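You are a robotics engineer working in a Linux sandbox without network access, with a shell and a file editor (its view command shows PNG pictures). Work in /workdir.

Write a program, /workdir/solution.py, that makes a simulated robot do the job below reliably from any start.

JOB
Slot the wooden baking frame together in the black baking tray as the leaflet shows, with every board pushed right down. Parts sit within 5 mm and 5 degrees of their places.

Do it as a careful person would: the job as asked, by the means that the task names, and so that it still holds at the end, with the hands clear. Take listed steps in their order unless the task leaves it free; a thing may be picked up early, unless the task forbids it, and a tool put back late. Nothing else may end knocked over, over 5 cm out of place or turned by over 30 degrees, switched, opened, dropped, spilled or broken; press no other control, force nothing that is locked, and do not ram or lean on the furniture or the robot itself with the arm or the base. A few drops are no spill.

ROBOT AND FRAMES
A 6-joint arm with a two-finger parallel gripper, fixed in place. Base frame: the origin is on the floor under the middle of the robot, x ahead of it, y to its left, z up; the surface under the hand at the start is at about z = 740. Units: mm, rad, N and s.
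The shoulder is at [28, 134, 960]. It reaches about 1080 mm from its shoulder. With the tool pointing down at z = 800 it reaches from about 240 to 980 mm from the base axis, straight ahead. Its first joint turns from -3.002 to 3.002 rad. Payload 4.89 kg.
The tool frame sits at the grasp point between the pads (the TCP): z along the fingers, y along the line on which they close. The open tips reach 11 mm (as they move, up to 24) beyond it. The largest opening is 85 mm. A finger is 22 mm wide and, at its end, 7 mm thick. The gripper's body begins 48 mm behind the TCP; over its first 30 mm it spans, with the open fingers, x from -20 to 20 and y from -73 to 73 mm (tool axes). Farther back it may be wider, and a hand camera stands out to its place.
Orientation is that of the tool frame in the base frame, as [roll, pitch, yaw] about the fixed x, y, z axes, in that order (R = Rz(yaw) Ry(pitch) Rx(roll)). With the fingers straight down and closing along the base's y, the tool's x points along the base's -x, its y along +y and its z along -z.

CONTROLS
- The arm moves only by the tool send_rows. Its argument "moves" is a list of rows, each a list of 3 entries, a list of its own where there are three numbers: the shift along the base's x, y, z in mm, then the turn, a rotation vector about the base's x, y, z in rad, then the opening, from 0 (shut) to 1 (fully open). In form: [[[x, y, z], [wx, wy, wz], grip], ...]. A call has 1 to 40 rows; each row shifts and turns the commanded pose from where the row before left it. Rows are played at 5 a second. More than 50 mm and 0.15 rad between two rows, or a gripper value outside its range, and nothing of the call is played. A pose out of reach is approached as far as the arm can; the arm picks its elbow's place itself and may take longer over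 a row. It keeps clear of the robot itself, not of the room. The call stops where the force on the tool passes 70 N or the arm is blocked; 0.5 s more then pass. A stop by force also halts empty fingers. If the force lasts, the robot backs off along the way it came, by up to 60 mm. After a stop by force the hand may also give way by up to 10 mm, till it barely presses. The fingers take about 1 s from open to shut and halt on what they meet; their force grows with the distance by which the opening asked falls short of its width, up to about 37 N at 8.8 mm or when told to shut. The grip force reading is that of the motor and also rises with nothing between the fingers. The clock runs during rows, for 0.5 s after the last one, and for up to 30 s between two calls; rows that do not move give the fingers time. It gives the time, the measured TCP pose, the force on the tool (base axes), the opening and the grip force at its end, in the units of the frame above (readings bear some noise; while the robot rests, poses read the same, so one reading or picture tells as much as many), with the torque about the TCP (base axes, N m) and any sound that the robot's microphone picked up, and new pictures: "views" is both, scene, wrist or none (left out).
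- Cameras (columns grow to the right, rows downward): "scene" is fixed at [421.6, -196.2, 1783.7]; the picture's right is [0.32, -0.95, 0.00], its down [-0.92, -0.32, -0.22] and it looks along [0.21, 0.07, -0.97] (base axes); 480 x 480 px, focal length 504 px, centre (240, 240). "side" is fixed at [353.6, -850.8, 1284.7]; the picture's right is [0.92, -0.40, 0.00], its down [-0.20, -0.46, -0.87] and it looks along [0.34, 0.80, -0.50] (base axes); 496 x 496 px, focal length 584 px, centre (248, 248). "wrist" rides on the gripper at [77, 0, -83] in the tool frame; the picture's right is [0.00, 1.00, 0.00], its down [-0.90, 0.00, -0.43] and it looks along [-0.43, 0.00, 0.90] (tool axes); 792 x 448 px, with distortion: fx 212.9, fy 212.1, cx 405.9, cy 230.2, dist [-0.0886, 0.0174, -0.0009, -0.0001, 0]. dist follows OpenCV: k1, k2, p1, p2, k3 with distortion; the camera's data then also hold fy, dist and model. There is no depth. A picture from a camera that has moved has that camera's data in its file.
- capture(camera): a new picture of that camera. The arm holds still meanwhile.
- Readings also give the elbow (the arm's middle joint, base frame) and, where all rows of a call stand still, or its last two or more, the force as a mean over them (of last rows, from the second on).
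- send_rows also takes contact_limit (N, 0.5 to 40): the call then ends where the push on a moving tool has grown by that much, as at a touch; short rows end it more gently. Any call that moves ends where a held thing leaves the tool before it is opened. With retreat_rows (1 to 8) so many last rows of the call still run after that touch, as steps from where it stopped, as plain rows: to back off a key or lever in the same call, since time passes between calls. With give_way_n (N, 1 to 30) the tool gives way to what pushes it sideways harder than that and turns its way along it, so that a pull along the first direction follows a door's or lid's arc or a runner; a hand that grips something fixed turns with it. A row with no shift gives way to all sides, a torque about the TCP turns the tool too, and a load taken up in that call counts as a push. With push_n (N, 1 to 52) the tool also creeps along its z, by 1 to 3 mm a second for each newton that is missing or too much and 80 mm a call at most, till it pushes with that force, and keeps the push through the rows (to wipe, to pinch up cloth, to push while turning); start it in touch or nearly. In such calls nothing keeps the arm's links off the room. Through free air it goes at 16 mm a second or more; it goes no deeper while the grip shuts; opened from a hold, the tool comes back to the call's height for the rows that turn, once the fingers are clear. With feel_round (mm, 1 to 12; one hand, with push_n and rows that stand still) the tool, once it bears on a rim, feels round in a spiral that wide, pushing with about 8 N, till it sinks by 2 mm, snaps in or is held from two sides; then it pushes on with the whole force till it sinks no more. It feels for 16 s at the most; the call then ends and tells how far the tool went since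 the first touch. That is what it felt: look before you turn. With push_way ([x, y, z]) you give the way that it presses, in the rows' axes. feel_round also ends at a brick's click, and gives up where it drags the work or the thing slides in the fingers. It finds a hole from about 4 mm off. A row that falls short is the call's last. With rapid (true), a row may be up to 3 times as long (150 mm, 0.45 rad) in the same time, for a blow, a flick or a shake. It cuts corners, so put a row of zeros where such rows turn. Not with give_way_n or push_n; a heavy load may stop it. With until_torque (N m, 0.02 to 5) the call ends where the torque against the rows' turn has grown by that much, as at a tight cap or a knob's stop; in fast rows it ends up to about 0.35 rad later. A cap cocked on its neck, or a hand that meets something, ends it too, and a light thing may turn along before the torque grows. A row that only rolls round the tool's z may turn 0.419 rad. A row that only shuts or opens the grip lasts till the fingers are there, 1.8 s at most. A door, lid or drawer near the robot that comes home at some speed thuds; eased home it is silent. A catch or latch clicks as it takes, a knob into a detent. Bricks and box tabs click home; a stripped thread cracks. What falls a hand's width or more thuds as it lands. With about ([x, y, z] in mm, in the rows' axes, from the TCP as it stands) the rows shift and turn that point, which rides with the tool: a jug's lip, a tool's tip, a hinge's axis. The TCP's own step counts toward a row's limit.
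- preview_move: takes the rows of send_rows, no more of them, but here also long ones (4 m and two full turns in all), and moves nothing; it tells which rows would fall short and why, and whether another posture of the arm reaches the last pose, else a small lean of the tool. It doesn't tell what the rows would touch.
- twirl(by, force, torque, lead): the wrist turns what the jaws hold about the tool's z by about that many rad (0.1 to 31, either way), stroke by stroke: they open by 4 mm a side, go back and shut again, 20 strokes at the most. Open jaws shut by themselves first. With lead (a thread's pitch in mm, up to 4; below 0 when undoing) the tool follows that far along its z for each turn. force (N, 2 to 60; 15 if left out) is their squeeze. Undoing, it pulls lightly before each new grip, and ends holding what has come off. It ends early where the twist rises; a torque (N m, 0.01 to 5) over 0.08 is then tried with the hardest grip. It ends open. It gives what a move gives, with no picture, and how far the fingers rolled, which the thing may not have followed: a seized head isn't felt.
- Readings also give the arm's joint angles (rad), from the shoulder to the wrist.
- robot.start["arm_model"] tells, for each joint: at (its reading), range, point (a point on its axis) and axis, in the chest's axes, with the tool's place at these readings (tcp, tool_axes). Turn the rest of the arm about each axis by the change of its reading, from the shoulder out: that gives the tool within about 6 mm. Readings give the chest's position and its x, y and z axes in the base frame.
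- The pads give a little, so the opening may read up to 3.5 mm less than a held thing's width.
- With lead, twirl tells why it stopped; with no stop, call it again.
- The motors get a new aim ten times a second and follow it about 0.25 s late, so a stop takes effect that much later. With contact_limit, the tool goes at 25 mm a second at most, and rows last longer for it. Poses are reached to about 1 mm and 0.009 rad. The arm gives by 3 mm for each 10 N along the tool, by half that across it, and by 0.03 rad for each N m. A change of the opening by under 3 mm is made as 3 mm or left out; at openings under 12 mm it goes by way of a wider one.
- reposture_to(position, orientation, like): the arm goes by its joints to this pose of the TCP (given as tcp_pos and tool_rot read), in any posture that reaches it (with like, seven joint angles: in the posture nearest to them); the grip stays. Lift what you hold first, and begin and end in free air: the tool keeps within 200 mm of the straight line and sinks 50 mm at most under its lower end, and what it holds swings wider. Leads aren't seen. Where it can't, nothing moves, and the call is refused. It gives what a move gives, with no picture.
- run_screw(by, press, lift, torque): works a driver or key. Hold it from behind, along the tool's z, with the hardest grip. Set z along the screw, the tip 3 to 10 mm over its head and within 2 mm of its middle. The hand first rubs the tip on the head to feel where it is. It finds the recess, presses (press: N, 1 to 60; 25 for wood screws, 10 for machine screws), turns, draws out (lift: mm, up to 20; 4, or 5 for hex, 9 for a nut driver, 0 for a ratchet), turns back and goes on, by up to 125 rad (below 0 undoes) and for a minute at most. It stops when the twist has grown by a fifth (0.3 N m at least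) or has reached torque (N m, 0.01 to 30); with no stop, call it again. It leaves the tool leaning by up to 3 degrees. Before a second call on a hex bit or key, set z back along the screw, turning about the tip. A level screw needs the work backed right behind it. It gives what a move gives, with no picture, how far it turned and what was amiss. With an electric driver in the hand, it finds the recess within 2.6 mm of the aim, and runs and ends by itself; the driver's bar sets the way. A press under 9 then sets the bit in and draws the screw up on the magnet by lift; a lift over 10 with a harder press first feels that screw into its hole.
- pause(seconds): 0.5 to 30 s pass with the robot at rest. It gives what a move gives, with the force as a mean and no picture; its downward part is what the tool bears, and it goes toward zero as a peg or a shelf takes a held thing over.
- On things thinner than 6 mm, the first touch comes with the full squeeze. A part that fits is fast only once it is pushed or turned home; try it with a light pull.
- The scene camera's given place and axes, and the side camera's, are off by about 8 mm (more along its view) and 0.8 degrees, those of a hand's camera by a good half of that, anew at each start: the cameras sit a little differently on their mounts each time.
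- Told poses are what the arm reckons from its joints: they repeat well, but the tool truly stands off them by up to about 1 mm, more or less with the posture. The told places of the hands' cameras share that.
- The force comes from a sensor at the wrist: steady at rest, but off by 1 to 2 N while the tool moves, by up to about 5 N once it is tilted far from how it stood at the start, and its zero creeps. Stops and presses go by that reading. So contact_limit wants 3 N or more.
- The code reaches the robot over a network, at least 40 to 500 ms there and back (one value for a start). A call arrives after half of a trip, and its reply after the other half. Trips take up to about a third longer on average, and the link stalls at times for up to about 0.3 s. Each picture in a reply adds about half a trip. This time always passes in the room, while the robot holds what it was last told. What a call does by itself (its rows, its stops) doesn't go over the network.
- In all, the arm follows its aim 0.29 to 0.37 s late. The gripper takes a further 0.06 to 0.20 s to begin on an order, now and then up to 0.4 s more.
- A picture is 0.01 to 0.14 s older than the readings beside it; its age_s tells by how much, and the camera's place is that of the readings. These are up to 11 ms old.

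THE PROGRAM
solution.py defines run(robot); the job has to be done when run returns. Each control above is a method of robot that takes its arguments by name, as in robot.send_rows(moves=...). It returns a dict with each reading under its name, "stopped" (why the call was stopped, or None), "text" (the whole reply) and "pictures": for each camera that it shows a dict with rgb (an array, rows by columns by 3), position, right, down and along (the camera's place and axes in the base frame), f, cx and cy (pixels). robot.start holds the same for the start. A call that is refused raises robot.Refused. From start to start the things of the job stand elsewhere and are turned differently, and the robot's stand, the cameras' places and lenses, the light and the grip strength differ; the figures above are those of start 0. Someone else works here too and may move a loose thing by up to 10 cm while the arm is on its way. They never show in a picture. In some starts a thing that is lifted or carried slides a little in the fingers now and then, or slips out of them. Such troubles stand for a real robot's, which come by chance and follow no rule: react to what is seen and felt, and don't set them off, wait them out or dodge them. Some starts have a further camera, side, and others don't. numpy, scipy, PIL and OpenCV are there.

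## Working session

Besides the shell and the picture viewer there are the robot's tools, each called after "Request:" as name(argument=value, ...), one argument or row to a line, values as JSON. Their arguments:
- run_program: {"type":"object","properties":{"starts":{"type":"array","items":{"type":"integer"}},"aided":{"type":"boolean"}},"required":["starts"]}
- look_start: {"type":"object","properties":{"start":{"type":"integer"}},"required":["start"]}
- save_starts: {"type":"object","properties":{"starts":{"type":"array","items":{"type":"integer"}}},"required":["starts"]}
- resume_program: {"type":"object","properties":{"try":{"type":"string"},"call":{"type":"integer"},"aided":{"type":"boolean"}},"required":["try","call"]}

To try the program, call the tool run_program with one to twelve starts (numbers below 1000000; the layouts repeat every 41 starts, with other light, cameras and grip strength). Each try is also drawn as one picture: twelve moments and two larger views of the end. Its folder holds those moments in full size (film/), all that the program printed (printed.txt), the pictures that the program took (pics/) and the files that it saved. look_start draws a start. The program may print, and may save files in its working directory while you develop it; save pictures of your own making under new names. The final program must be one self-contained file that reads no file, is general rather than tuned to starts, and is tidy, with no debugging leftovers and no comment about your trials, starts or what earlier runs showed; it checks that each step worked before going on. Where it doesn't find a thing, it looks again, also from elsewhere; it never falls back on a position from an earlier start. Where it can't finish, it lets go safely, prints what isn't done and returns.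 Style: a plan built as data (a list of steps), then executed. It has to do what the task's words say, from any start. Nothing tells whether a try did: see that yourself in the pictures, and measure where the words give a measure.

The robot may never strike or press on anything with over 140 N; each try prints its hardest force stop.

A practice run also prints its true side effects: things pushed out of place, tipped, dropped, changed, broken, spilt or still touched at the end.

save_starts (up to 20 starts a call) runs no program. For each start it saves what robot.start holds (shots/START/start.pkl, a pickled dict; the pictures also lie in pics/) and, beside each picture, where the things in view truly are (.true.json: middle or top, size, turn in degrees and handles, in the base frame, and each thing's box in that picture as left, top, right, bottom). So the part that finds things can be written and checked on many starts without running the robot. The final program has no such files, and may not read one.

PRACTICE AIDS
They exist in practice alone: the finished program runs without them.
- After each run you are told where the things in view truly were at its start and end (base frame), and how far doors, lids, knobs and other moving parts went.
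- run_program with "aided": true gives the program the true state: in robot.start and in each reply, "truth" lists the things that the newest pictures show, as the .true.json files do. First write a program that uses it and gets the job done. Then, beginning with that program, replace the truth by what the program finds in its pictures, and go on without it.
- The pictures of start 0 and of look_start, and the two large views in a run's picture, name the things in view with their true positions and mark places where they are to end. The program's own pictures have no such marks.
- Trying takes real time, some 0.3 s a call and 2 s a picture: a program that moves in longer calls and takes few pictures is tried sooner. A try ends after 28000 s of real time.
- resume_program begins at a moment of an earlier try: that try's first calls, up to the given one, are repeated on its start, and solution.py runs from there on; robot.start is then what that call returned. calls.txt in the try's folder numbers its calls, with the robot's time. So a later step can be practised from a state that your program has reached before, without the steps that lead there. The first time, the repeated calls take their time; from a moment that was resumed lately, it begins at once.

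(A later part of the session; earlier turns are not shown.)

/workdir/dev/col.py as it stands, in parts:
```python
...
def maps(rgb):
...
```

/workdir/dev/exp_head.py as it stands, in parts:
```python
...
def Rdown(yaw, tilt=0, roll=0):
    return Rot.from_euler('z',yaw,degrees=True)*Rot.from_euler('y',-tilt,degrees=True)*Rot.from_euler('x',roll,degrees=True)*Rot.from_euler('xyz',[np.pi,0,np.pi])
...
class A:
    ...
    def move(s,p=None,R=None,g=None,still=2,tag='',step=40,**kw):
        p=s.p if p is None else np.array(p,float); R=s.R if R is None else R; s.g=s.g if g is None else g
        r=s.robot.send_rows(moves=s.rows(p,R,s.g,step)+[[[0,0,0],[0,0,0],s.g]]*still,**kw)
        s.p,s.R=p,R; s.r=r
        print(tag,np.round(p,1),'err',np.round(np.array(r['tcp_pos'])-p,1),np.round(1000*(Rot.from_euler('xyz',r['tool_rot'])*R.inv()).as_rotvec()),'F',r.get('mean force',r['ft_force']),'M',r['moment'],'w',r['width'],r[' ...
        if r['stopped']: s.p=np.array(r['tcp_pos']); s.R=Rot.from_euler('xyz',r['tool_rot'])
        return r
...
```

View /workdir/dev/t.png

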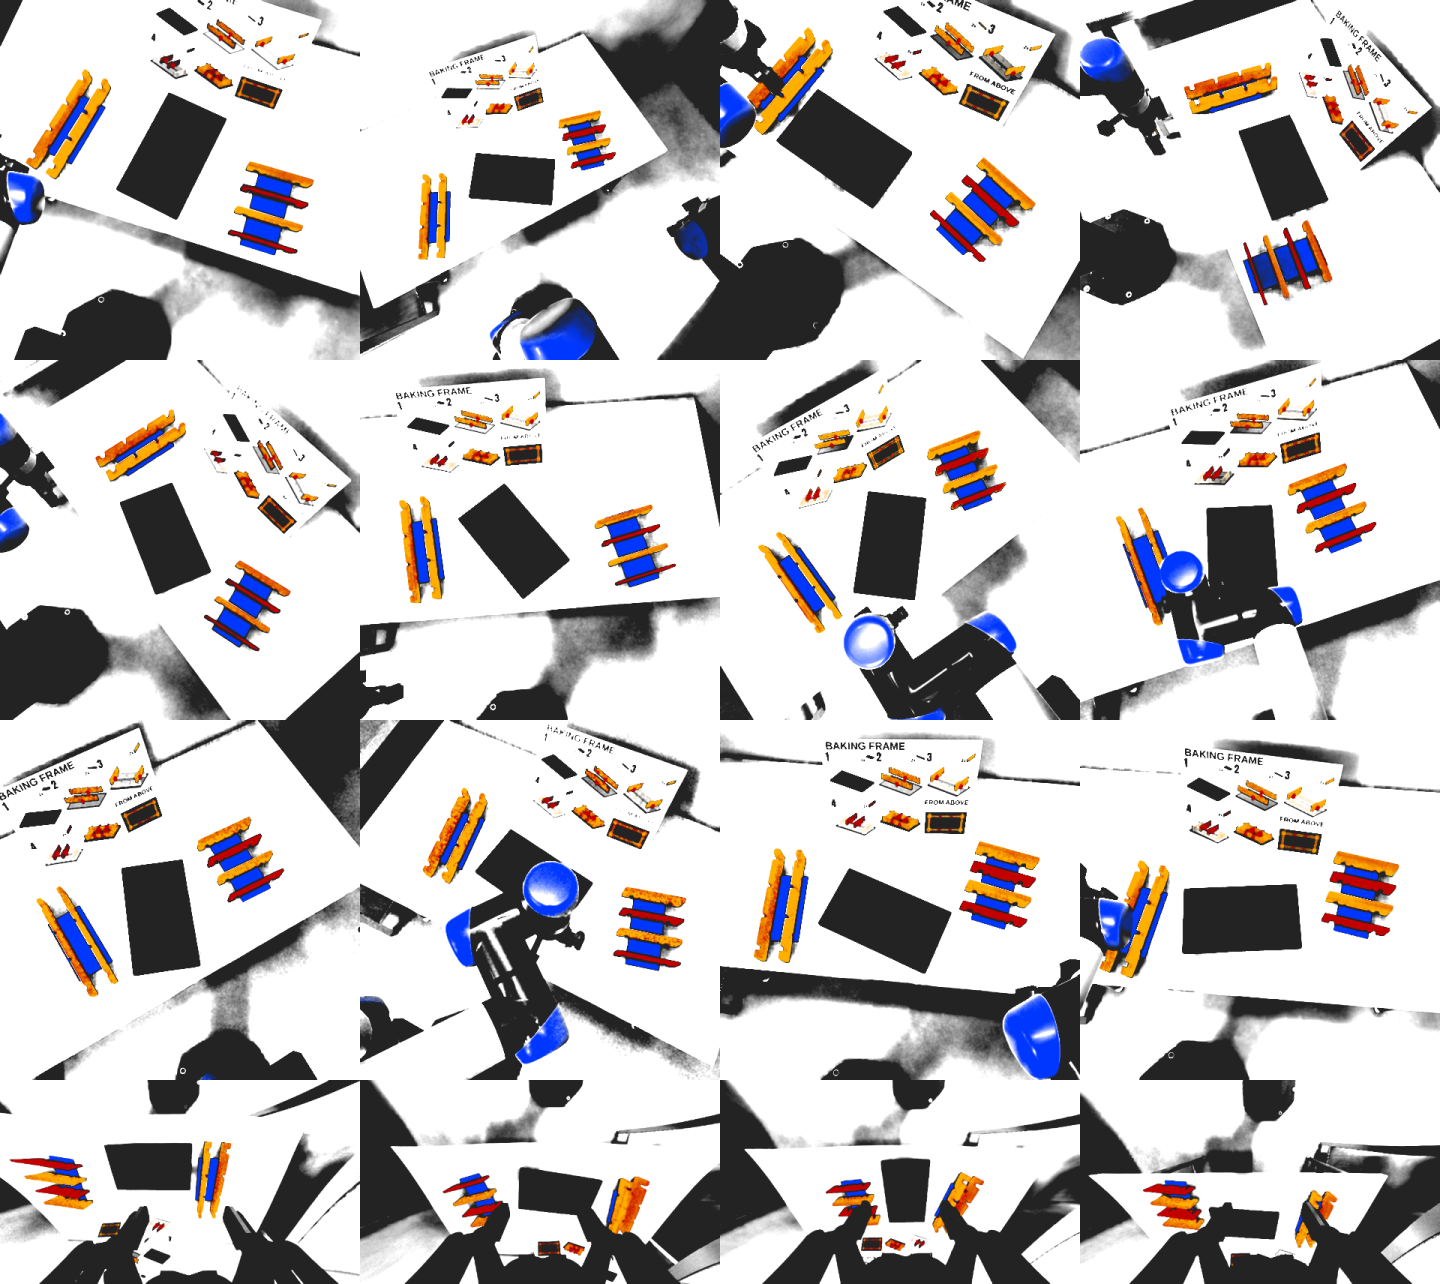

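```bash
cd /workdir; cat > dev/layouts.py <<'E'
import pickle, json, numpy as np, cv2
def U(y): return np.array([np.cos(np.radians(y)),np.sin(np.radians(y))])
def truth(s):
    T={}
    for c in ('scene','wrist','side'):
        for t in json.load(open(f'shots/{s}/pics/000_{c}.true.json'))['things']:
            T[(t['name'],tuple(t['centre']))]=t
    return list(T.values())
def rect(c,y,a,b): return np.array([c+i*a*U(y)+j*b*U(y+90) for i,j in((1,1),(1,-1),(-1,-1),(-1,1))],np.float32)
def dist(A,B):
    f=lambda A,B:min(-cv2.pointPolygonTest(B,tuple(map(float,p)),True) for p in A)
    return min(f(A,B),f(B,A))
if __name__=='__main__':
  for s in range(40):
    T=truth(s); tr=[t for t in T if 'tray' in t['name']][0]; cb=[t for t in T if t['name'][0] in 'et']
    far=max(cb,key=lambda t:np.linalg.norm(np.array(t['centre'][:2])-[60,0])); c=np.mean([t['centre'][:2] for t in cb],0)
    n=U(far['yaw']+90); p=np.array(far['centre'][:2])-[60,0]; n*=np.sign(n@p)
    d=0
    while np.linalg.norm(p-d*n)>908: d+=1
    TR=rect(np.array(tr['centre'][:2]),tr['yaw'],166,96)
    f=lambda d:min(dist(TR,rect(c-d*n,far['yaw'],90,103)),dist(TR,rect(c-d*n,far['yaw'],50,118)))
    if d: print(s,'drag',d,'gap before %.0f after %.0f'%(f(0),f(d)),'stand xmin %.0f'%rect(c-d*n,far['yaw'],50,118)[:,0].min())
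E
python3 dev/layouts.py
cat dev/exp_head.py > solution.py; cat >> solution.py <<'E'
def run(robot):
    a=A(robot)
    a.move([620,-130,1080],Rdown(0))
    r=robot.capture(camera='wrist'); t=r['truth']
    a.move([300,250,1030],Rdown(0))
    r=robot.capture(camera='scene'); r['t2']=t; pickle.dump(r,open('park.pkl','wb'))
    print('.'*1500)
E
```

```text
1 drag 72 gap before 183 after 149 stand xmin 584
2 drag 57 gap before 30 after 33 stand xmin 605
3 drag 20 gap before 53 after 53 stand xmin 547
7 drag 22 gap before 60 after 52 stand xmin 528
9 drag 17 gap before 163 after 163 stand xmin 621
11 drag 2 gap before 41 after 41 stand xmin 680
12 drag 18 gap before 60 after 51 stand xmin 620
16 drag 3 gap before 76 after 76 stand xmin 636
20 drag 8 gap before 110 after 110 stand xmin 638
22 drag 7 gap before 55 after 55 stand xmin 618
23 drag 44 gap before 61 after 61 stand xmin 641
24 drag 31 gap before 35 after 35 stand xmin 613
25 drag 75 gap before 122 after 172 stand xmin 626
28 drag 71 gap before 45 after 45 stand xmin 594
32 drag 60 gap before 93 after 93 stand xmin 565
35 drag 78 gap before 52 after 29 stand xmin 558
36 drag 23 gap before 23 after 17 stand xmin 649
37 drag 49 gap before 63 after 63 stand xmin 667
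38 drag 8 gap before 61 after 59 stand xmin 572
```

Request:
run_program(
  starts=[5,21,15,17],
  aided=true,
)

```text
start 5: the program ran to its end; ended at 6 s after 4 calls; force stops 0; side effects: none; picture: runs/009_start5/film.png
truly, at the start (base frame, mm): black baking tray middle [619.0, -84.0, 748.0], turned -26.0 degrees; long board middle [719.0, 240.0, 775.0], turned 12.0 degrees; end board middle [536.0, -425.0, 775.0], turned -94.0 degrees; thin divider middle [472.0, -420.0, 775.0], turned -94.0 degrees; long board middle [733.0, 177.0, 775.0], turned 12.0 degrees; end board middle [664.0, -434.0, 775.0], turned -94.0 degrees; thin divider middle [600.0, -430.0, 775.0], turned -94.0 degrees; drying stand middle [568.0, -427.0, 751.0], turned -94.0 degrees
truly, at the end (base frame, mm): black baking tray middle [619.0, -84.0, 748.0], turned -26.0 degrees; long board middle [719.0, 240.0, 775.0], turned 12.0 degrees; end board middle [536.0, -425.0, 775.0], turned -94.0 degrees; thin divider middle [472.0, -420.0, 775.0], turned -94.0 degrees; long board middle [733.0, 177.0, 775.0], turned 12.0 degrees; end board middle [664.0, -434.0, 775.0], turned -94.0 degrees; thin divider middle [600.0, -430.0, 775.0], turned -94.0 degrees
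 [ 620. -130. 1080.] err [-0.3  0.4  0. ] [-0.  0. -0.] F [0.48, -0.33, 0.8] M [0.09, 0.0, 0.0] w 85.2 0.1 j3 1.548  
 [ 300.  250. 1030.] err [-0.5  0.   0.3] [-0.  0. -0.] F [-0.23, -0.35, -0.06] M [0.21, -0.03, 0.0] w 85.2 0.0 j3 2.173  
............................................................................................................................................................................................................................................................................................................................................................................................................................................................................................................................................................................................................................................................................................................................................................................................................................................................................................................................................................................................................................................................................................................................................................................................................................................................................................................................................................................................................................................................................................................................................................

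start 21: the program ran to its end; ended at 7 s after 4 calls; force stops 0; side effects: none; picture: runs/009_start21/film.png
truly, at the start (base frame, mm): black baking tray middle [780.0, -238.0, 748.0], turned -177.0 degrees; long board middle [871.0, 91.0, 775.0], turned 2.0 degrees; end board middle [700.0, -490.0, 775.0], turned -76.0 degrees; thin divider middle [638.0, -505.0, 775.0], turned -76.0 degrees; long board middle [874.0, 27.0, 775.0], turned 2.0 degrees; end board middle [824.0, -458.0, 775.0], turned -76.0 degrees; thin divider middle [762.0, -474.0, 775.0], turned -76.0 degrees
truly, at the end (base frame, mm): black baking tray middle [780.0, -238.0, 748.0], turned -177.0 degrees; long board middle [871.0, 91.0, 775.0], turned 2.0 degrees; end board middle [700.0, -490.0, 775.0], turned -76.0 degrees; thin divider middle [638.0, -505.0, 775.0], turned -76.0 degrees; long board middle [874.0, 27.0, 775.0], turned 2.0 degrees; end board middle [824.0, -458.0, 775.0], turned -76.0 degrees; thin divider middle [762.0, -474.0, 775.0], turned -76.0 degrees
 [ 620. -130. 1080.] err [ 0.7  0.7 -0.2] [-2.  2.  1.] F [0.5, 0.5, 0.44] M [-0.07, -0.05, 0.0] w 85.0 0.1 j3 1.546  
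 [ 300.  250. 1030.] err [ 0.4 -0.2  0.4] [-2. -0.  1.] F [-0.42, 0.89, -0.03] M [0.01, -0.01, -0.01] w 85.0 0.0 j3 2.171  
............................................................................................................................................................................................................................................................................................................................................................................................................................................................................................................................................................................................................................................................................................................................................................................................................................................................................................................................................................................................................................................................................................................................................................................................................................................................................................................................................................................................................................................................................................................................................................

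start 15: the program ran to its end; ended at 6 s after 4 calls; force stops 0; side effects: none; picture: runs/009_start15/film.png
truly, at the start (base frame, mm): black baking tray middle [817.0, -143.0, 748.0], turned -94.0 degrees; long board middle [778.0, 220.0, 775.0], turned -5.0 degrees; end board middle [659.0, -433.0, 775.0], turned -94.0 degrees; thin divider middle [595.0, -428.0, 775.0], turned -94.0 degrees; long board middle [773.0, 157.0, 775.0], turned -5.0 degrees; end board middle [786.0, -442.0, 775.0], turned -94.0 degrees; thin divider middle [722.0, -438.0, 775.0], turned -94.0 degrees; drying stand middle [776.0, 189.0, 751.0], turned -5.0 degrees
truly, at the end (base frame, mm): black baking tray middle [817.0, -143.0, 748.0], turned -94.0 degrees; long board middle [778.0, 220.0, 775.0], turned -5.0 degrees; end board middle [659.0, -433.0, 775.0], turned -94.0 degrees; thin divider middle [595.0, -428.0, 775.0], turned -94.0 degrees; long board middle [773.0, 157.0, 775.0], turned -5.0 degrees; end board middle [786.0, -442.0, 775.0], turned -94.0 degrees; thin divider middle [722.0, -438.0, 775.0], turned -94.0 degrees
 [ 620. -130. 1080.] err [ 0.5 -0.3  0. ] [-0.  0. -2.] F [0.24, 0.04, 0.15] M [-0.03, 0.07, -0.01] w 85.2 0.1 j3 1.548  
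 [ 300.  250. 1030.] err [ 0.3 -0.6  0.4] [-0. -2. -2.] F [-0.28, 0.68, -0.5] M [-0.02, 0.02, -0.01] w 85.2 0.1 j3 2.173  
............................................................................................................................................................................................................................................................................................................................................................................................................................................................................................................................................................................................................................................................................................................................................................................................................................................................................................................................................................................................................................................................................................................................................................................................................................................................................................................................................................................................................................................................................................................................................................

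start 17: the program ran to its end; ended at 9 s after 4 calls; force stops 0; side effects: none; picture: runs/009_start17/film.png
truly, at the start (base frame, mm): black baking tray middle [751.0, -120.0, 748.0], turned -143.0 degrees; long board middle [785.0, 209.0, 775.0], turned -9.0 degrees; end board middle [678.0, -445.0, 775.0], turned -104.0 degrees; thin divider middle [616.0, -429.0, 775.0], turned -104.0 degrees; long board middle [775.0, 146.0, 775.0], turned -9.0 degrees; end board middle [802.0, -476.0, 775.0], turned -104.0 degrees; thin divider middle [740.0, -460.0, 775.0], turned -104.0 degrees
truly, at the end (base frame, mm): black baking tray middle [751.0, -120.0, 748.0], turned -143.0 degrees; long board middle [785.0, 209.0, 775.0], turned -9.0 degrees; end board middle [678.0, -445.0, 775.0], turned -104.0 degrees; thin divider middle [616.0, -429.0, 775.0], turned -104.0 degrees; long board middle [775.0, 146.0, 775.0], turned -9.0 degrees; end board middle [802.0, -476.0, 775.0], turned -104.0 degrees; thin divider middle [740.0, -460.0, 775.0], turned -104.0 degrees
 [ 620. -130. 1080.] err [-0.4  0.   0.4] [-0. -0.  1.] F [0.22, 0.64, -0.26] M [-0.07, -0.1, -0.01] w 85.1 0.1 j3 1.55  
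 [ 300.  250. 1030.] err [-0.2 -0.7  0.7] [-0. -0.  1.] F [-0.12, 0.55, -0.24] M [0.05, 0.03, 0.02] w 85.1 0.0 j3 2.173  
............................................................................................................................................................................................................................................................................................................................................................................................................................................................................................................................................................................................................................................................................................................................................................................................................................................................................................................................................................................................................................................................................................................................................................................................................................................................................................................................................................................................................................................................................................................................................................
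```

```bash
cd /workdir; cat > dev/part1_vision.py <<'E'
"""Slot the wooden baking frame together in the black baking tray.

The fixed camera tells roughly where things are. The hand camera, calibrated on
the tray, then measures each thing by fitting its known edges to the picture.
Lengths are in mm, angles in rad, forces in N; poses are 4 x 4 matrices.
"""
from dataclasses import dataclass

import cv2
import numpy as np
from scipy.spatial.transform import Rotation

TABLE = 740.0
STAND_TOP = TABLE + 6.0
TRAY_FLOOR = TABLE + 3.0
HEIGHT = 58.0                      # of every board
SLOT_DEPTH, CHAMFER = 29.3, 2.0
RAIL_Y, END_X, DIVIDER_X = 60.0, 132.0, 44.0    # places, from the tray's middle
THICK_SLOT, THIN_SLOT = 15.4, 10.3


# ---------------------------------------------------------------- geometry

def pose(at=(0, 0, 0), turn=(0, 0, 0)):
    matrix = np.eye(4)
    matrix[:3, :3] = Rotation.from_rotvec(turn).as_matrix()
    matrix[:3, 3] = at
    return matrix


def level(x, y, z, yaw=0.0):
    return pose((x, y, z), (0, 0, yaw))


def lifted(frame, by):
    return pose((0, 0, by)) @ frame


def at_height(frame, z):
    return lifted(frame, z - frame[2, 3])


def apply(frame, points):
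    return points @ frame[:3, :3].T + frame[:3, 3]


def turn_of(frame):
    return Rotation.from_matrix(frame[:3, :3]).as_rotvec()


def yaw_of(frame):
    return np.arctan2(frame[1, 0], frame[0, 0])


def wrap(angle, period=2 * np.pi):
    return (angle + period / 2) % period - period / 2


def unit(vectors):
    return vectors / np.linalg.norm(vectors, axis=-1, keepdims=True)


def apart(a, b):
    return np.linalg.norm(a[:2, 3] - b[:2, 3])


def facing(frame, yaw):
    """The frame or its half turn about z, whichever points nearer to yaw."""
    return frame if abs(wrap(yaw_of(frame) - yaw)) <= np.pi / 2 else frame @ level(0, 0, 0, np.pi)


def hidden_by(boxes, frame, eye, points):
    """Which points the boxes (low and high corners in frame) hide from the eye."""
    back = np.linalg.inv(frame)
    eye = apply(back, eye)
    rays = apply(back, points) - eye + 1e-7
    a = (boxes[None, :, 0] - eye) / rays[:, None]
    b = (boxes[None, :, 1] - eye) / rays[:, None]
    enter, leave = np.minimum(a, b).max(2), np.maximum(a, b).min(2)
    short = 1 - 1.5 / np.linalg.norm(rays, axis=1)[:, None]
    return ((enter < leave) & (enter < short) & (leave > 0)).any(1)


inv = np.linalg.inv
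DOWN = pose(turn=(0, np.pi, 0))    # fingers down, hand camera on the side of -x


# ------------------------------------------------------------------ shapes

class Shape:
    """An outline in x and z, drawn out along y, with points along its edges."""

    def __init__(self, name, colour, outline, width, boxes, core):
        self.name, self.colour = name, colour
        outline = np.array(outline, float)
        self.half = np.array([outline[:, 0].max(), width / 2, outline[:, 1].max()])
        self.boxes = np.sort(np.array(boxes, float), axis=1) + [[0.1], [-0.1]]
        self.core = np.array(core, float)
        corners = np.insert(outline, 1, 0, axis=1)
        ahead = np.roll(corners, -1, axis=0)
        y = np.array([0.0, 1.0, 0.0])
        normals = np.cross(y, unit(ahead - corners))
        normals *= np.sign((normals * corners).sum(1) @ np.linalg.norm(ahead - corners, axis=1))
        side = y * width / 2
        rows = []
        for i, (a, b) in enumerate(zip(corners, ahead)):
            for p, q, other in ((a - side, b - side, -y), (a + side, b + side, y),
                                (a - side, a + side, normals[i - 1])):
                length = np.linalg.norm(q - p)
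                if length > 6:
                    count = int(length / (1.5 if length < 16 else 3))
                    rows += [(p + s * unit(q - p), unit(q - p), normals[i], other)
                             for s in np.linspace(2, length - 2, count)]
        self.points, self.tangents, self.face_a, self.face_b = np.array(rows).transpose(1, 0, 2)


def board(name, colour, length, thickness, slots, slots_up):
    """A board on its edge, with slots (middle, width) cut to half its height."""
    x, y, z = length / 2, thickness / 2, HEIGHT / 2
    root = z - SLOT_DEPTH
    cuts = sorted([-x, x] + [side * middle + wall * width / 2 for middle, width in slots
                             for side in (-1, 1) for wall in (-1, 1)])
    outline, boxes = [], [((-x, -y, -z), (x, y, root))]
    core = [(u, 0, -z / 2) for u in np.linspace(4 - x, x - 4, 10)]
    for a, b in zip(cuts[::2], cuts[1::2]):
        outline += [(a, root), (a, z - CHAMFER), (a + CHAMFER, z),
                    (b - CHAMFER, z), (b, z - CHAMFER), (b, root)]
        boxes += [((a, -y, root), (b, y, z - CHAMFER)), ((a + CHAMFER, -y, root), (b - CHAMFER, y, z))]
        core += [(u, 0, z - 5) for u in np.linspace(a + 5, b - 5, 2 + int((b - a) / 50))]
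    outline[0], outline[-1] = (-x, -z), (x, -z)
    flip = np.array([1, 1, 1 if slots_up else -1])
    return Shape(name, colour, np.array(outline) * flip[::2], thickness,
                 np.array(boxes) * flip, np.array(core) * flip)


def tray(length, width, height, wall):
    x, y, z = length / 2, width / 2, height / 2
    walls = [((-x, s * y, -z), (x, s * (y - wall), z)) for s in (-1, 1)]
    walls += [((s * x, -y, -z), (s * (x - wall), y, z)) for s in (-1, 1)]
    core = [(u, s * (y - 7), z) for u in np.linspace(7 - x, x - 7, 8) for s in (-1, 1)]
    core += [(s * (x - 7), v, z) for v in np.linspace(7 - y, y - 7, 6) for s in (-1, 1)]
    return Shape("baking tray", "black", [(-x, -z), (x, -z), (x, z), (-x, z)], width,
                 walls + [((-x, -y, -z), (x, y, wall - z))], core)


TRAY = tray(332, 192, 16, 3)
LONG = board("long board", "pale", 320, 14, [(END_X, THICK_SLOT), (DIVIDER_X, THIN_SLOT)], True)
END = board("end board", "pale", 180, 14, [(RAIL_Y, THICK_SLOT)], False)
DIVIDER = board("thin divider", "dark", 180, 9, [(RAIL_Y, THICK_SLOT)], False)

# How far a fit may move a thing along and about its own axes (standard deviations).
ON_TABLE = (30, 30, 0.02, 1e-4, 1e-4, 0.3)
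STANDING = (30, 30, 0.3, 0.003, 0.001, 0.3)
IN_HAND = (10, 0.5, 3, 0.002, 0.05, 0.01)
MOUNT = (6, 6, 6, 0.01, 0.01, 0.01)


@dataclass(eq=False)
class Thing:
    shape: Shape
    pose: np.ndarray
    slack: tuple = STANDING
    score: float = 0.0


# ------------------------------------------------------------------ vision

class View:
    """A picture with its camera, and maps of the colours that matter."""

    def __init__(self, picture, mount=np.eye(4), tool=None, opening=0.0):
        self.rgb = np.asarray(picture["rgb"], np.float32)
        axes = np.column_stack([picture[key] for key in ("right", "down", "along")])
        self.told = pose(picture["position"], Rotation.from_matrix(axes).as_rotvec())
        self.camera = self.told @ mount
        self.focal = np.array([picture["f"], picture.get("fy", picture["f"])])
        self.centre = np.array([picture["cx"], picture["cy"]]) - 0.5
        self.dist = picture.get("dist", np.zeros(5))
        self.tool, gap = tool, opening / 2
        self.gripper = np.array([((-22, -gap - 45, -120), (22, gap + 45, -12)),
                                 ((-14, gap - 2, -12), (14, gap + 22, 26)),
                                 ((-14, -gap - 22, -12), (14, 2 - gap, 26))])
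        self.maps = self.colour_maps()

    def colour_maps(self):
        smooth = cv2.GaussianBlur(self.rgb, (0, 0), 0.7)
        pixels = smooth[::4, ::4].reshape(-1, 3)
        light = pixels.min(1)
        table = np.median(pixels[light >= np.percentile(light, 80)], axis=0)
        r, g, b = np.moveaxis(smooth / table, 2, 0)

        def ramp(value, low, high):
            return np.clip((value - low) / (high - low), 0, 1)

        warmth = (r - b) / (r + b + 0.1)
        wood = ramp(warmth, 0.11, 0.19) * ramp((r - g) / (r + g + 0.1), 0.025, 0.055)
        yellow = ramp((g - b) / np.maximum(r - b, 1e-3), 0.38, 0.48)
        grey = (1 - wood) * ramp(warmth, -0.28, -0.2)
        return {"wood": wood, "pale": wood * yellow, "dark": wood * (1 - yellow),
                "black": grey * ramp(g, 0.62, 0.5)}

    def pixels(self, local):
        """Pixels of points in the camera's own frame; far off the picture if behind it."""
        depth = np.maximum(local[..., 2], 1.0)
        x, y = np.clip(local[..., 0] / depth, -4, 4), np.clip(local[..., 1] / depth, -4, 4)
        k1, k2, p1, p2, k3 = self.dist
        r2 = x * x + y * y
        gain = 1 + r2 * (k1 + r2 * (k2 + r2 * k3))
        bent = np.stack([x * gain + 2 * p1 * x * y + p2 * (r2 + 2 * x * x),
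                         y * gain + 2 * p2 * x * y + p1 * (r2 + 2 * y * y)], axis=-1)
        return bent * self.focal + self.centre

    def project(self, points):
        return self.pixels(apply(inv(self.camera), points))

    def shows(self, points, others=(), border=4):
        """Which points lie in the picture, hidden neither by the hand nor by the others."""
        pixels, eye = self.project(points), self.camera[:3, 3]
        seen = ((pixels > border) & (pixels < np.array(self.rgb.shape[1::-1]) - border)).all(1)
        if self.tool is not None:
            seen &= ~hidden_by(self.gripper, self.tool, eye, points)
        for other in others:
            seen &= ~hidden_by(other.shape.boxes, other.pose, eye, points)
        return seen


def sample(image, pixels):
    pixels = pixels.astype(np.float32)
    return cv2.remap(image, pixels[..., 0], pixels[..., 1], cv2.INTER_LINEAR, borderMode=cv2.BORDER_REPLICATE)


def rate(view, shape, rest, spots, others=()):
    """How well the picture shows the shape at each spot (x, y, yaw), from 0 to 1.

    rest is its pose at the spot (0, 0, 0). Its colour must lie within its outline, and not round it.
    """
    half = np.abs(rest[:3, :3]) @ shape.half
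    cos, sin = np.cos(spots[:, 2:]), np.sin(spots[:, 2:])
    eye = view.camera[:2, 3] - spots[:, :2]
    eye = np.hstack([cos * eye[:, :1] + sin * eye[:, 1:], cos * eye[:, 1:] - sin * eye[:, :1]])

    def mean(colour, x, y, z):
        x, y, z = np.broadcast_arrays(spots[:, :1] + cos * x - sin * y, spots[:, 1:2] + sin * x + cos * y, z)
        points = np.stack([x, y, z], axis=-1)
        seen = view.shows(points.reshape(-1, 3), others).reshape(x.shape)
        return (sample(view.maps[colour], view.project(points)) * seen).sum(1), seen.sum(1)

    inside, count = mean(shape.colour, *apply(rest, shape.core).T)
    score = inside / np.maximum(count, 0.35 * len(shape.core))
    for axis in (0, 1):
        spill = count = 0
        for side in (-1, 1):
            ring = [np.linspace(-0.8, 0.8, 8 if half[1 - axis] > 20 else 2) * half[1 - axis]] * 2
            ring[axis] = side * (half[axis] + 6)
            z = rest[2, 3] + np.where(side * eye[:, axis:axis + 1] > half[axis] + 6, -half[2], half[2])
            total, seen = mean(shape.colour, *ring, z)
            spill, count = spill + total, count + seen
        score *= 1 - (spill + 0.15) / (count + 0.5)
    return score


def grid(middle, reach, step):
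    """All spots (x, y, yaw) within reach of the middle."""
    axes = [m + s * np.arange(-round(r / s), round(r / s) + 1) for m, r, s in zip(middle, reach, step)]
    return np.stack(np.meshgrid(*axes, indexing="ij"), axis=-1).reshape(-1, 3)


def search(view, shape, rest, spots, others=(), most=1):
    """The best of the spots for the shape, each clear of the better ones, as things."""
    probes = apply(rest, shape.core)[[0, 4, 9]]
    likely = np.zeros(len(spots))
    cos, sin = np.cos(spots[:, 2]), np.sin(spots[:, 2])
    size = np.array(view.rgb.shape[1::-1]) - 1
    for x, y, z in probes:
        points = np.column_stack([spots[:, 0] + cos * x - sin * y, spots[:, 1] + sin * x + cos * y,
                                  np.full(len(spots), z)])
        u, v = np.clip(view.project(points), 0, size).round().astype(int).T
        likely += view.maps[shape.colour][v, u]
    spots = spots[likely >= min(1.5, likely.max())]
    scores = np.concatenate([rate(view, shape, rest, part, others)
                             for part in np.array_split(spots, 1 + len(spots) // 3000)])
    found = []
    while len(found) < most and scores.max() > 0:
        best = spots[scores.argmax()]
        near = grid(best, (4, 4, 0.03), (1.4, 1.4, 0.01))
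        fine = rate(view, shape, rest, near, others)
        x, y, yaw = near[fine > fine.max() - 0.01].mean(0)
        found.append(Thing(shape, level(x, y, 0, yaw) @ rest, score=fine.max()))
        offset = apply(inv(level(x, y, 0, yaw)), np.column_stack([spots[:, :2], 0 * scores]))
        room = np.abs(rest[:2, :3]) @ shape.half + 25
        scores = np.where((np.abs(offset[:, :2]) < room).all(1), 0, scores)
    return found


def find_edges(view, thing, others, reach):
    """Match the thing's edges with those in the picture, up to reach pixels away.

    Gives the matched points of the shape, their pixels and normals, and how many were sought.
    """
    shape = thing.shape
    sight = unit(apply(inv(thing.pose), view.camera[:3, 3]) - shape.points)
    a, b = (sight * shape.face_a).sum(1), (sight * shape.face_b).sum(1)
    usable = (np.maximum(a, b) > 0.1) & (np.minimum(a, b) < -0.02)
    coarse = reach > 3
    if not coarse and shape is not TRAY:
        square = np.abs((shape.face_a * shape.face_b).sum(1)) < 0.1
        usable |= square & (np.minimum(a, b) > 0.15)
    index = np.flatnonzero(usable)
    index = index[view.shows(apply(thing.pose, shape.points[index]), [thing, *others], border=8)]
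    if not len(index):
        return np.zeros((0, 3)), np.zeros((0, 2)), np.zeros((0, 2)), 0
    points = shape.points[index]
    pixels = view.project(apply(thing.pose, points))
    along = unit(view.project(apply(thing.pose, points + 0.5 * shape.tangents[index])) - pixels)
    outward = view.project(apply(thing.pose, points + shape.face_a[index] + shape.face_b[index])) - pixels
    normals = along[:, ::-1] * [1, -1]
    normals *= np.where((normals * outward).sum(1) < 0, -1, 1)[:, None]

    steps = np.arange(-reach - 1, reach + 1.01, 0.25)
    image = view.maps[shape.colour] if coarse else view.rgb
    profile = sum(sample(image, (pixels + k * along)[:, None] + steps[:, None] * normals[:, None])
                  for k in (-1, 0, 1)) / 3
    drop = profile[:, :-6] - profile[:, 6:]
    strength = drop / 0.25 if coarse else np.linalg.norm(drop, axis=2) / 16
    steps = steps[3:-3]
    before, here, after = strength[:, :-2], strength[:, 1:-1], strength[:, 2:]
    peaks = (here >= before) & (here >= after) & (here > 1)
    best = (peaks * here * np.exp(-0.5 * (steps[1:-1] / reach) ** 2)).argmax(1)
    rows = np.arange(len(best))
    before, here, after = before[rows, best], here[rows, best], after[rows, best]
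    shift = steps[best + 1] + 0.125 * (before - after) / np.minimum(before - 2 * here + after, -1e-6)
    good = peaks[rows, best]
    return points[good], (pixels + shift[:, None] * normals)[good], normals[good], len(index)


def fit(views, things, others=(), calibrate=False, reaches=(10, 6, 4, 2.5, 2, 1.5)):
    """Move the things till their edges lie on those of the pictures.

    With calibrate, the hand camera's place on its mount is fitted too. Each thing's
    score becomes the share of its edges that match, in the view where that is least.
    """
    starts = [thing.pose for thing in things]
    mount = inv(views[0].told) @ views[0].camera
    slack = np.concatenate([thing.slack for thing in things] + [MOUNT if calibrate else [1e-6] * 6])
    change = np.zeros(len(slack))
    for reach in reaches:
        blocks, misses, shares = [], [], np.zeros((len(views), len(things)))
        for v, view in enumerate(views):
            for t, thing in enumerate(things):
                rest = [other for other in (*things, *others) if other is not thing]
                points, pixels, normals, sought = find_edges(view, thing, rest, reach)
                to_camera = inv(view.camera) @ thing.pose
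                local = apply(to_camera, points)
                miss = ((view.pixels(local) - pixels) * normals).sum(1)
                slope = np.column_stack([((view.pixels(local + 0.01 * axis) - pixels) * normals).sum(1) - miss
                                         for axis in np.eye(3)]) / 0.01
                own = slope @ to_camera[:3, :3]
                block = np.zeros((len(miss), len(slack)))
                block[:, 6 * t:6 * t + 6] = np.hstack([own, np.cross(points, own)])
                block[:, -6:] = -np.hstack([slope, np.cross(local, slope)])
                blocks.append(block)
                misses.append(miss)
                shares[v, t] = (np.abs(miss) < 0.8).sum() / max(sought, 30)
        jacobian, miss = np.vstack(blocks) * slack, np.concatenate(misses)
        step = np.zeros(len(slack))
        for scale in reach * np.array([1, 0.6, 0.4, 0.3, 0.2, 0.2, 0.2]):
            weighted = jacobian.T / (1 + ((miss + jacobian @ step) / scale) ** 2)
            step = -np.linalg.solve(weighted @ jacobian + np.eye(len(slack)), weighted @ miss + change / slack)
        change += step * slack
        moves = [pose(part[:3], part[3:]) for part in change.reshape(-1, 6)]
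        for thing, start, move, share in zip(things, starts, moves, shares.min(0)):
            thing.pose, thing.score = start @ move, share
        for view in views:
            view.camera = view.told @ mount @ moves[-1]


def survey(view, shape, rest, most):
    """Search the whole table in a picture of the fixed camera."""
    spots = grid((720, -120, 0), (400, 720, 0), (6, 6, 1))
    top = np.column_stack([spots[:, :2], np.full(len(spots), rest[2, 3] + 0.5 * shape.half[2])])
    colour = sample(view.maps[shape.colour], view.project(top)[None])[0] if len(top) < 32000 else \
        np.concatenate([sample(view.maps[shape.colour], view.project(part)[None])[0]
                        for part in np.array_split(top, 4)])
    spots = spots[(colour > 0.4) & view.shows(top)]
    if not len(spots):
        return []
    yaws = np.arange(0, np.pi, 8 / shape.half[0])
    spots = np.column_stack([np.repeat(spots[:, :2], len(yaws), axis=0), np.tile(yaws, len(spots))])
    return search(view, shape, rest, spots, most=most)
E
cat > dev/test_survey.py <<'E'
import sys,time,pickle; sys.path.insert(0,'dev')
from part1_vision import *
from layouts import truth
for s in range(int(sys.argv[1]),int(sys.argv[2])):
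    v=View(pickle.load(open(f'shots/{s}/start.pkl','rb'))['pictures']['scene']); T=truth(s); out=[]; t0=time.time()
    for sh,z,n in ((TRAY,748,2),(LONG,775,3),(END,775,3),(DIVIDER,775,3)):
        o=[]
        for th in survey(v,sh,level(0,0,z),n):
            c=min([t for t in T if sh.name in t['name']],key=lambda t:np.linalg.norm(th.pose[:2,3]-t['centre'][:2]))
            e=np.linalg.norm(th.pose[:2,3]-c['centre'][:2])
            o.append('%.2f'%th.score+('(%d,%d)'%(e,np.degrees(wrap(yaw_of(th.pose)-np.radians(c['yaw']),np.pi))) if e<45 else 'X'))
        out.append(' '.join(o))
    print(s,'%.1fs'%(time.time()-t0),' | '.join(out))
E
python3 dev/test_survey.py 0 40
```

```text
0 0.8s 0.98(9,1) 0.37X | 0.95(14,1) 0.86(15,1) 0.56X | 0.95(5,2) 0.86(4,0) 0.89X | 0.83(7,1) 0.64(4,2) 0.13X
1 0.9s 0.98(21,0) 0.56X | 0.96(26,0) 0.81(26,0) 0.54X | 0.95(26,-1) 0.93(29,-1) 0.82X | 0.96(26,0) 0.95(26,0) 0.27X
2 1.1s 0.98(2,0) 0.44X | 0.96(5,0) 0.90(7,0) 0.54X | 0.95(1,0) 0.89(8,0) 0.85X | 0.91(3,0) 0.80(3,0) 0.20X
3 1.1s 0.98(14,-1) 0.40X | 0.96(16,-1) 0.92(21,-1) 0.54X | 0.96(11,0) 0.93(11,0) 0.81X | 0.94(11,0) 0.93(8,0)
4 1.3s 0.58X 0.66(23,0) | 0.95(30,1) 0.59(34,0) 0.54X | 0.95(15,1) 0.92(14,-2) 0.85X | 0.96(15,0) 0.96(16,1) 0.25X
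5 1.4s 0.82(13,0) 0.40X | 0.95(8,0) 0.91(9,0) 0.39X | 0.92X 0.74X 0.74X | 0.96(14,0) 0.58X 0.18X
6 1.0s 0.98(13,0) 0.55X | 0.96(15,0) 0.89(13,1) 0.54X | 0.95(9,0) 0.93(14,0) 0.90X | 0.94(9,0) 0.95(9,0) 0.17X
7 0.9s 0.98(21,0) 0.44X | 0.95(24,0) 0.88(24,0) 0.52X | 0.92(19,0) 0.83(19,0) 0.83X | 0.91(20,0) 0.90(20,0) 0.33X
8 2.3s 0.98(31,0) 0.49X | 0.95(30,1) 0.92(37,0) 0.54X | 0.95(32,0) 0.89(34,0) 0.86X | 0.88(33,0) 0.83(32,0) 0.16X
9 1.9s 0.98(16,0) 0.44X | 0.95(20,0) 0.86(17,-1) 0.54X | 0.96(19,0) 0.93(19,-3) 0.80X | 0.96(19,0) 0.96(18,0) 0.26X
10 2.5s 0.56(18,-1) 0.42X | 0.74X 0.67(38,0) 0.53X | 0.94(15,-2) 0.87(16,-3) 0.80X | 0.94(13,-1) 0.90(16,-1) 0.29X
11 1.6s 0.50X 0.55(9,2) | 0.79(9,1) 0.74(7,1) 0.52X | 0.93(13,0) 0.85(13,0) 0.78X | 0.95(16,1) 0.96(14,1) 0.28X
12 1.7s 0.98(13,0) 0.52X | 0.90(13,0) 0.71(15,0) 0.50X | 0.89(8,0) 0.84(11,1) 0.89X | 0.79(9,0) 0.57(8,0) 0.34X
13 0.9s 0.98(14,0) 0.53X | 0.94(9,0) 0.82(6,0) 0.57X | 0.95(12,0) 0.79(13,-1) 0.80X | 0.80(12,0) 0.86(14,-1) 0.28X
14 2.8s 0.97(6,1) 0.55X | 0.96(6,0) 0.92(6,0) 0.58X | 0.95(11,0) 0.91(14,0) 0.74X | 0.94(12,1) 0.95(10,0) 0.18X
15 1.9s 0.96(13,0) 0.37X | 0.93(14,1) 0.73(20,1) 0.48X | 0.84(18,0) 0.79X 0.75(17,0) | 0.91(18,0) 0.92(18,0) 0.38X
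16 2.8s 0.98(17,0) 0.47X | 0.96(20,0) 0.90(21,0) 0.61X | 0.96(14,-1) 0.93(17,0) 0.90X | 0.94(15,0) 0.91(12,0)
17 2.1s 0.98(10,0) 0.72X | 0.95(11,0) 0.87(13,-1) 0.53X | 0.93(13,0) 0.87(10,0) 0.79X | 0.85(12,0) 0.86(12,0)
18 1.6s 0.98(11,0) 0.49X | 0.94(12,0) 0.77(14,1) 0.51X | 0.90(3,0) 0.90X 0.74X | 0.63(7,0) 0.70(4,0) 0.30X
19 1.3s 0.98(16,0) 0.48X | 0.96(18,0) 0.87(19,0) 0.52X | 0.92(14,0) 0.83X 0.82(14,0) | 0.94(13,0) 0.80(13,0)
20 1.0s 0.98(8,0) 0.40X | 0.96(7,1) 0.89(9,0) 0.54X | 0.95(8,0) 0.87(11,0) 0.88X | 0.90(8,0) 0.80(14,0)
21 0.7s 0.98(9,0) 0.35X | 0.96(10,1) 0.89(9,0) 0.55X | 0.93(10,1) 0.93X 0.93X | 0.72(14,1) 0.82(8,1) 0.18X
22 1.4s 0.98(10,0) 0.45X | 0.83(6,0) 0.62(5,-1) 0.61X | 0.95(14,-3) 0.92(16,-3) 0.87X | 0.95(13,0) 0.96(13,0) 0.16X
23 2.0s 0.98(16,0) 0.40X | 0.96(15,0) 0.95(14,0) 0.57X | 0.96(20,2) 0.95(17,-1) 0.77X | 0.92(23,0) 0.83(24,0) 0.30X
24 1.7s 0.98(8,0) 0.59X | 0.73(3,0) 0.66(6,1) 0.54X | 0.95(8,1) 0.90(14,1) 0.85X | 0.95(11,-1) 0.94(9,-1) 0.23X
25 2.2s 0.98(13,0) 0.42X | 0.82X 0.77(14,0) 0.53X | 0.91(11,0) 0.89X 0.80(14,0) | 0.84(17,0) 0.80(12,0) 0.23X
26 1.5s 0.87(18,-2) 0.49X | 0.96(19,0) 0.85(25,0) 0.57X | 0.94(21,0) 0.80(19,-1) 0.74X | 0.95(19,-1) 0.95(20,0) 0.33X
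27 1.5s 0.46(29,-1) 0.42X | 0.90(26,-1) 0.54X 0.51X | 0.95(23,-1) 0.90(21,-1) 0.88X | 0.95(23,0) 0.95(23,0) 0.28X
28 1.3s 0.98(9,0) 0.57X | 0.96(6,0) 0.89(6,0) 0.60X | 0.95(8,2) 0.91(9,2) 0.81X | 0.95(6,0) 0.96(7,1) 0.26X
29 1.6s 0.97(13,0) 0.55X | 0.91(11,0) 0.72(11,0) 0.52X | 0.90(10,-1) 0.87(13,0) 0.85X | 0.94(11,0) 0.93(10,0) 0.32X
30 2.0s 0.98(5,0) 0.40X | 0.96(3,0) 0.90(2,0) 0.54X | 0.95(4,0) 0.91(8,0) 0.77X | 0.95(5,0) 0.96(4,0) 0.12X
31 1.2s 0.98(1,0) 0.42X | 0.95(4,0) 0.83(5,0) 0.54X | 0.95(6,-2) 0.92(7,0) 0.84X | 0.96(6,-1) 0.96(5,-1) 0.24X
32 1.1s 0.98(7,0) 0.46X | 0.94(5,0) 0.85(5,0) 0.54X | 0.95(10,0) 0.89(15,0) 0.82X | 0.95(10,0) 0.89(10,0) 0.34X
33 1.4s 0.46X 0.43X | 0.95(2,0) 0.82(4,0) 0.63X | 0.95(15,1) 0.90(13,2) 0.88X | 0.92(14,2) 0.94(12,1) 0.26X
34 1.1s 0.98(4,0) 0.59X | 0.96(2,0) 0.81(1,1) 0.61X | 0.96(8,-1) 0.92(7,-2) 0.81X | 0.95(7,0) 0.95(7,0) 0.12X
35 0.9s 0.98(27,0) 0.35X | 0.96(18,0) 0.89(18,1) 0.58X | 0.95(40,0) 0.92(42,0) 0.85X | 0.93(41,2) 0.94(39,1)
36 1.8s 0.98(10,0) 0.47X | 0.96(9,0) 0.87(13,1) 0.59X | 0.95(8,-1) 0.94(9,0) 0.77X | 0.96(6,-1) 0.96(6,-1) 0.21X
37 1.2s 0.98(5,0) 0.67X | 0.96(6,0) 0.88(9,1) 0.58X | 0.96(13,1) 0.93(10,1) 0.73X | 0.96(13,0) 0.96(13,0) 0.32X
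38 1.0s 0.98(16,0) 0.49X | 0.96(15,0) 0.61X 0.61X | 0.95(15,0) 0.93(18,1) 0.80X | 0.96(13,1) 0.96(11,1) 0.19X
39 1.5s 0.84(15,0) 0.39X | 0.89(12,-1) 0.80(13,-1) 0.54X | 0.94X 0.89(13,0) 0.82(16,-2) | 0.74(13,0) 0.75(19,-1) 0.31X
```

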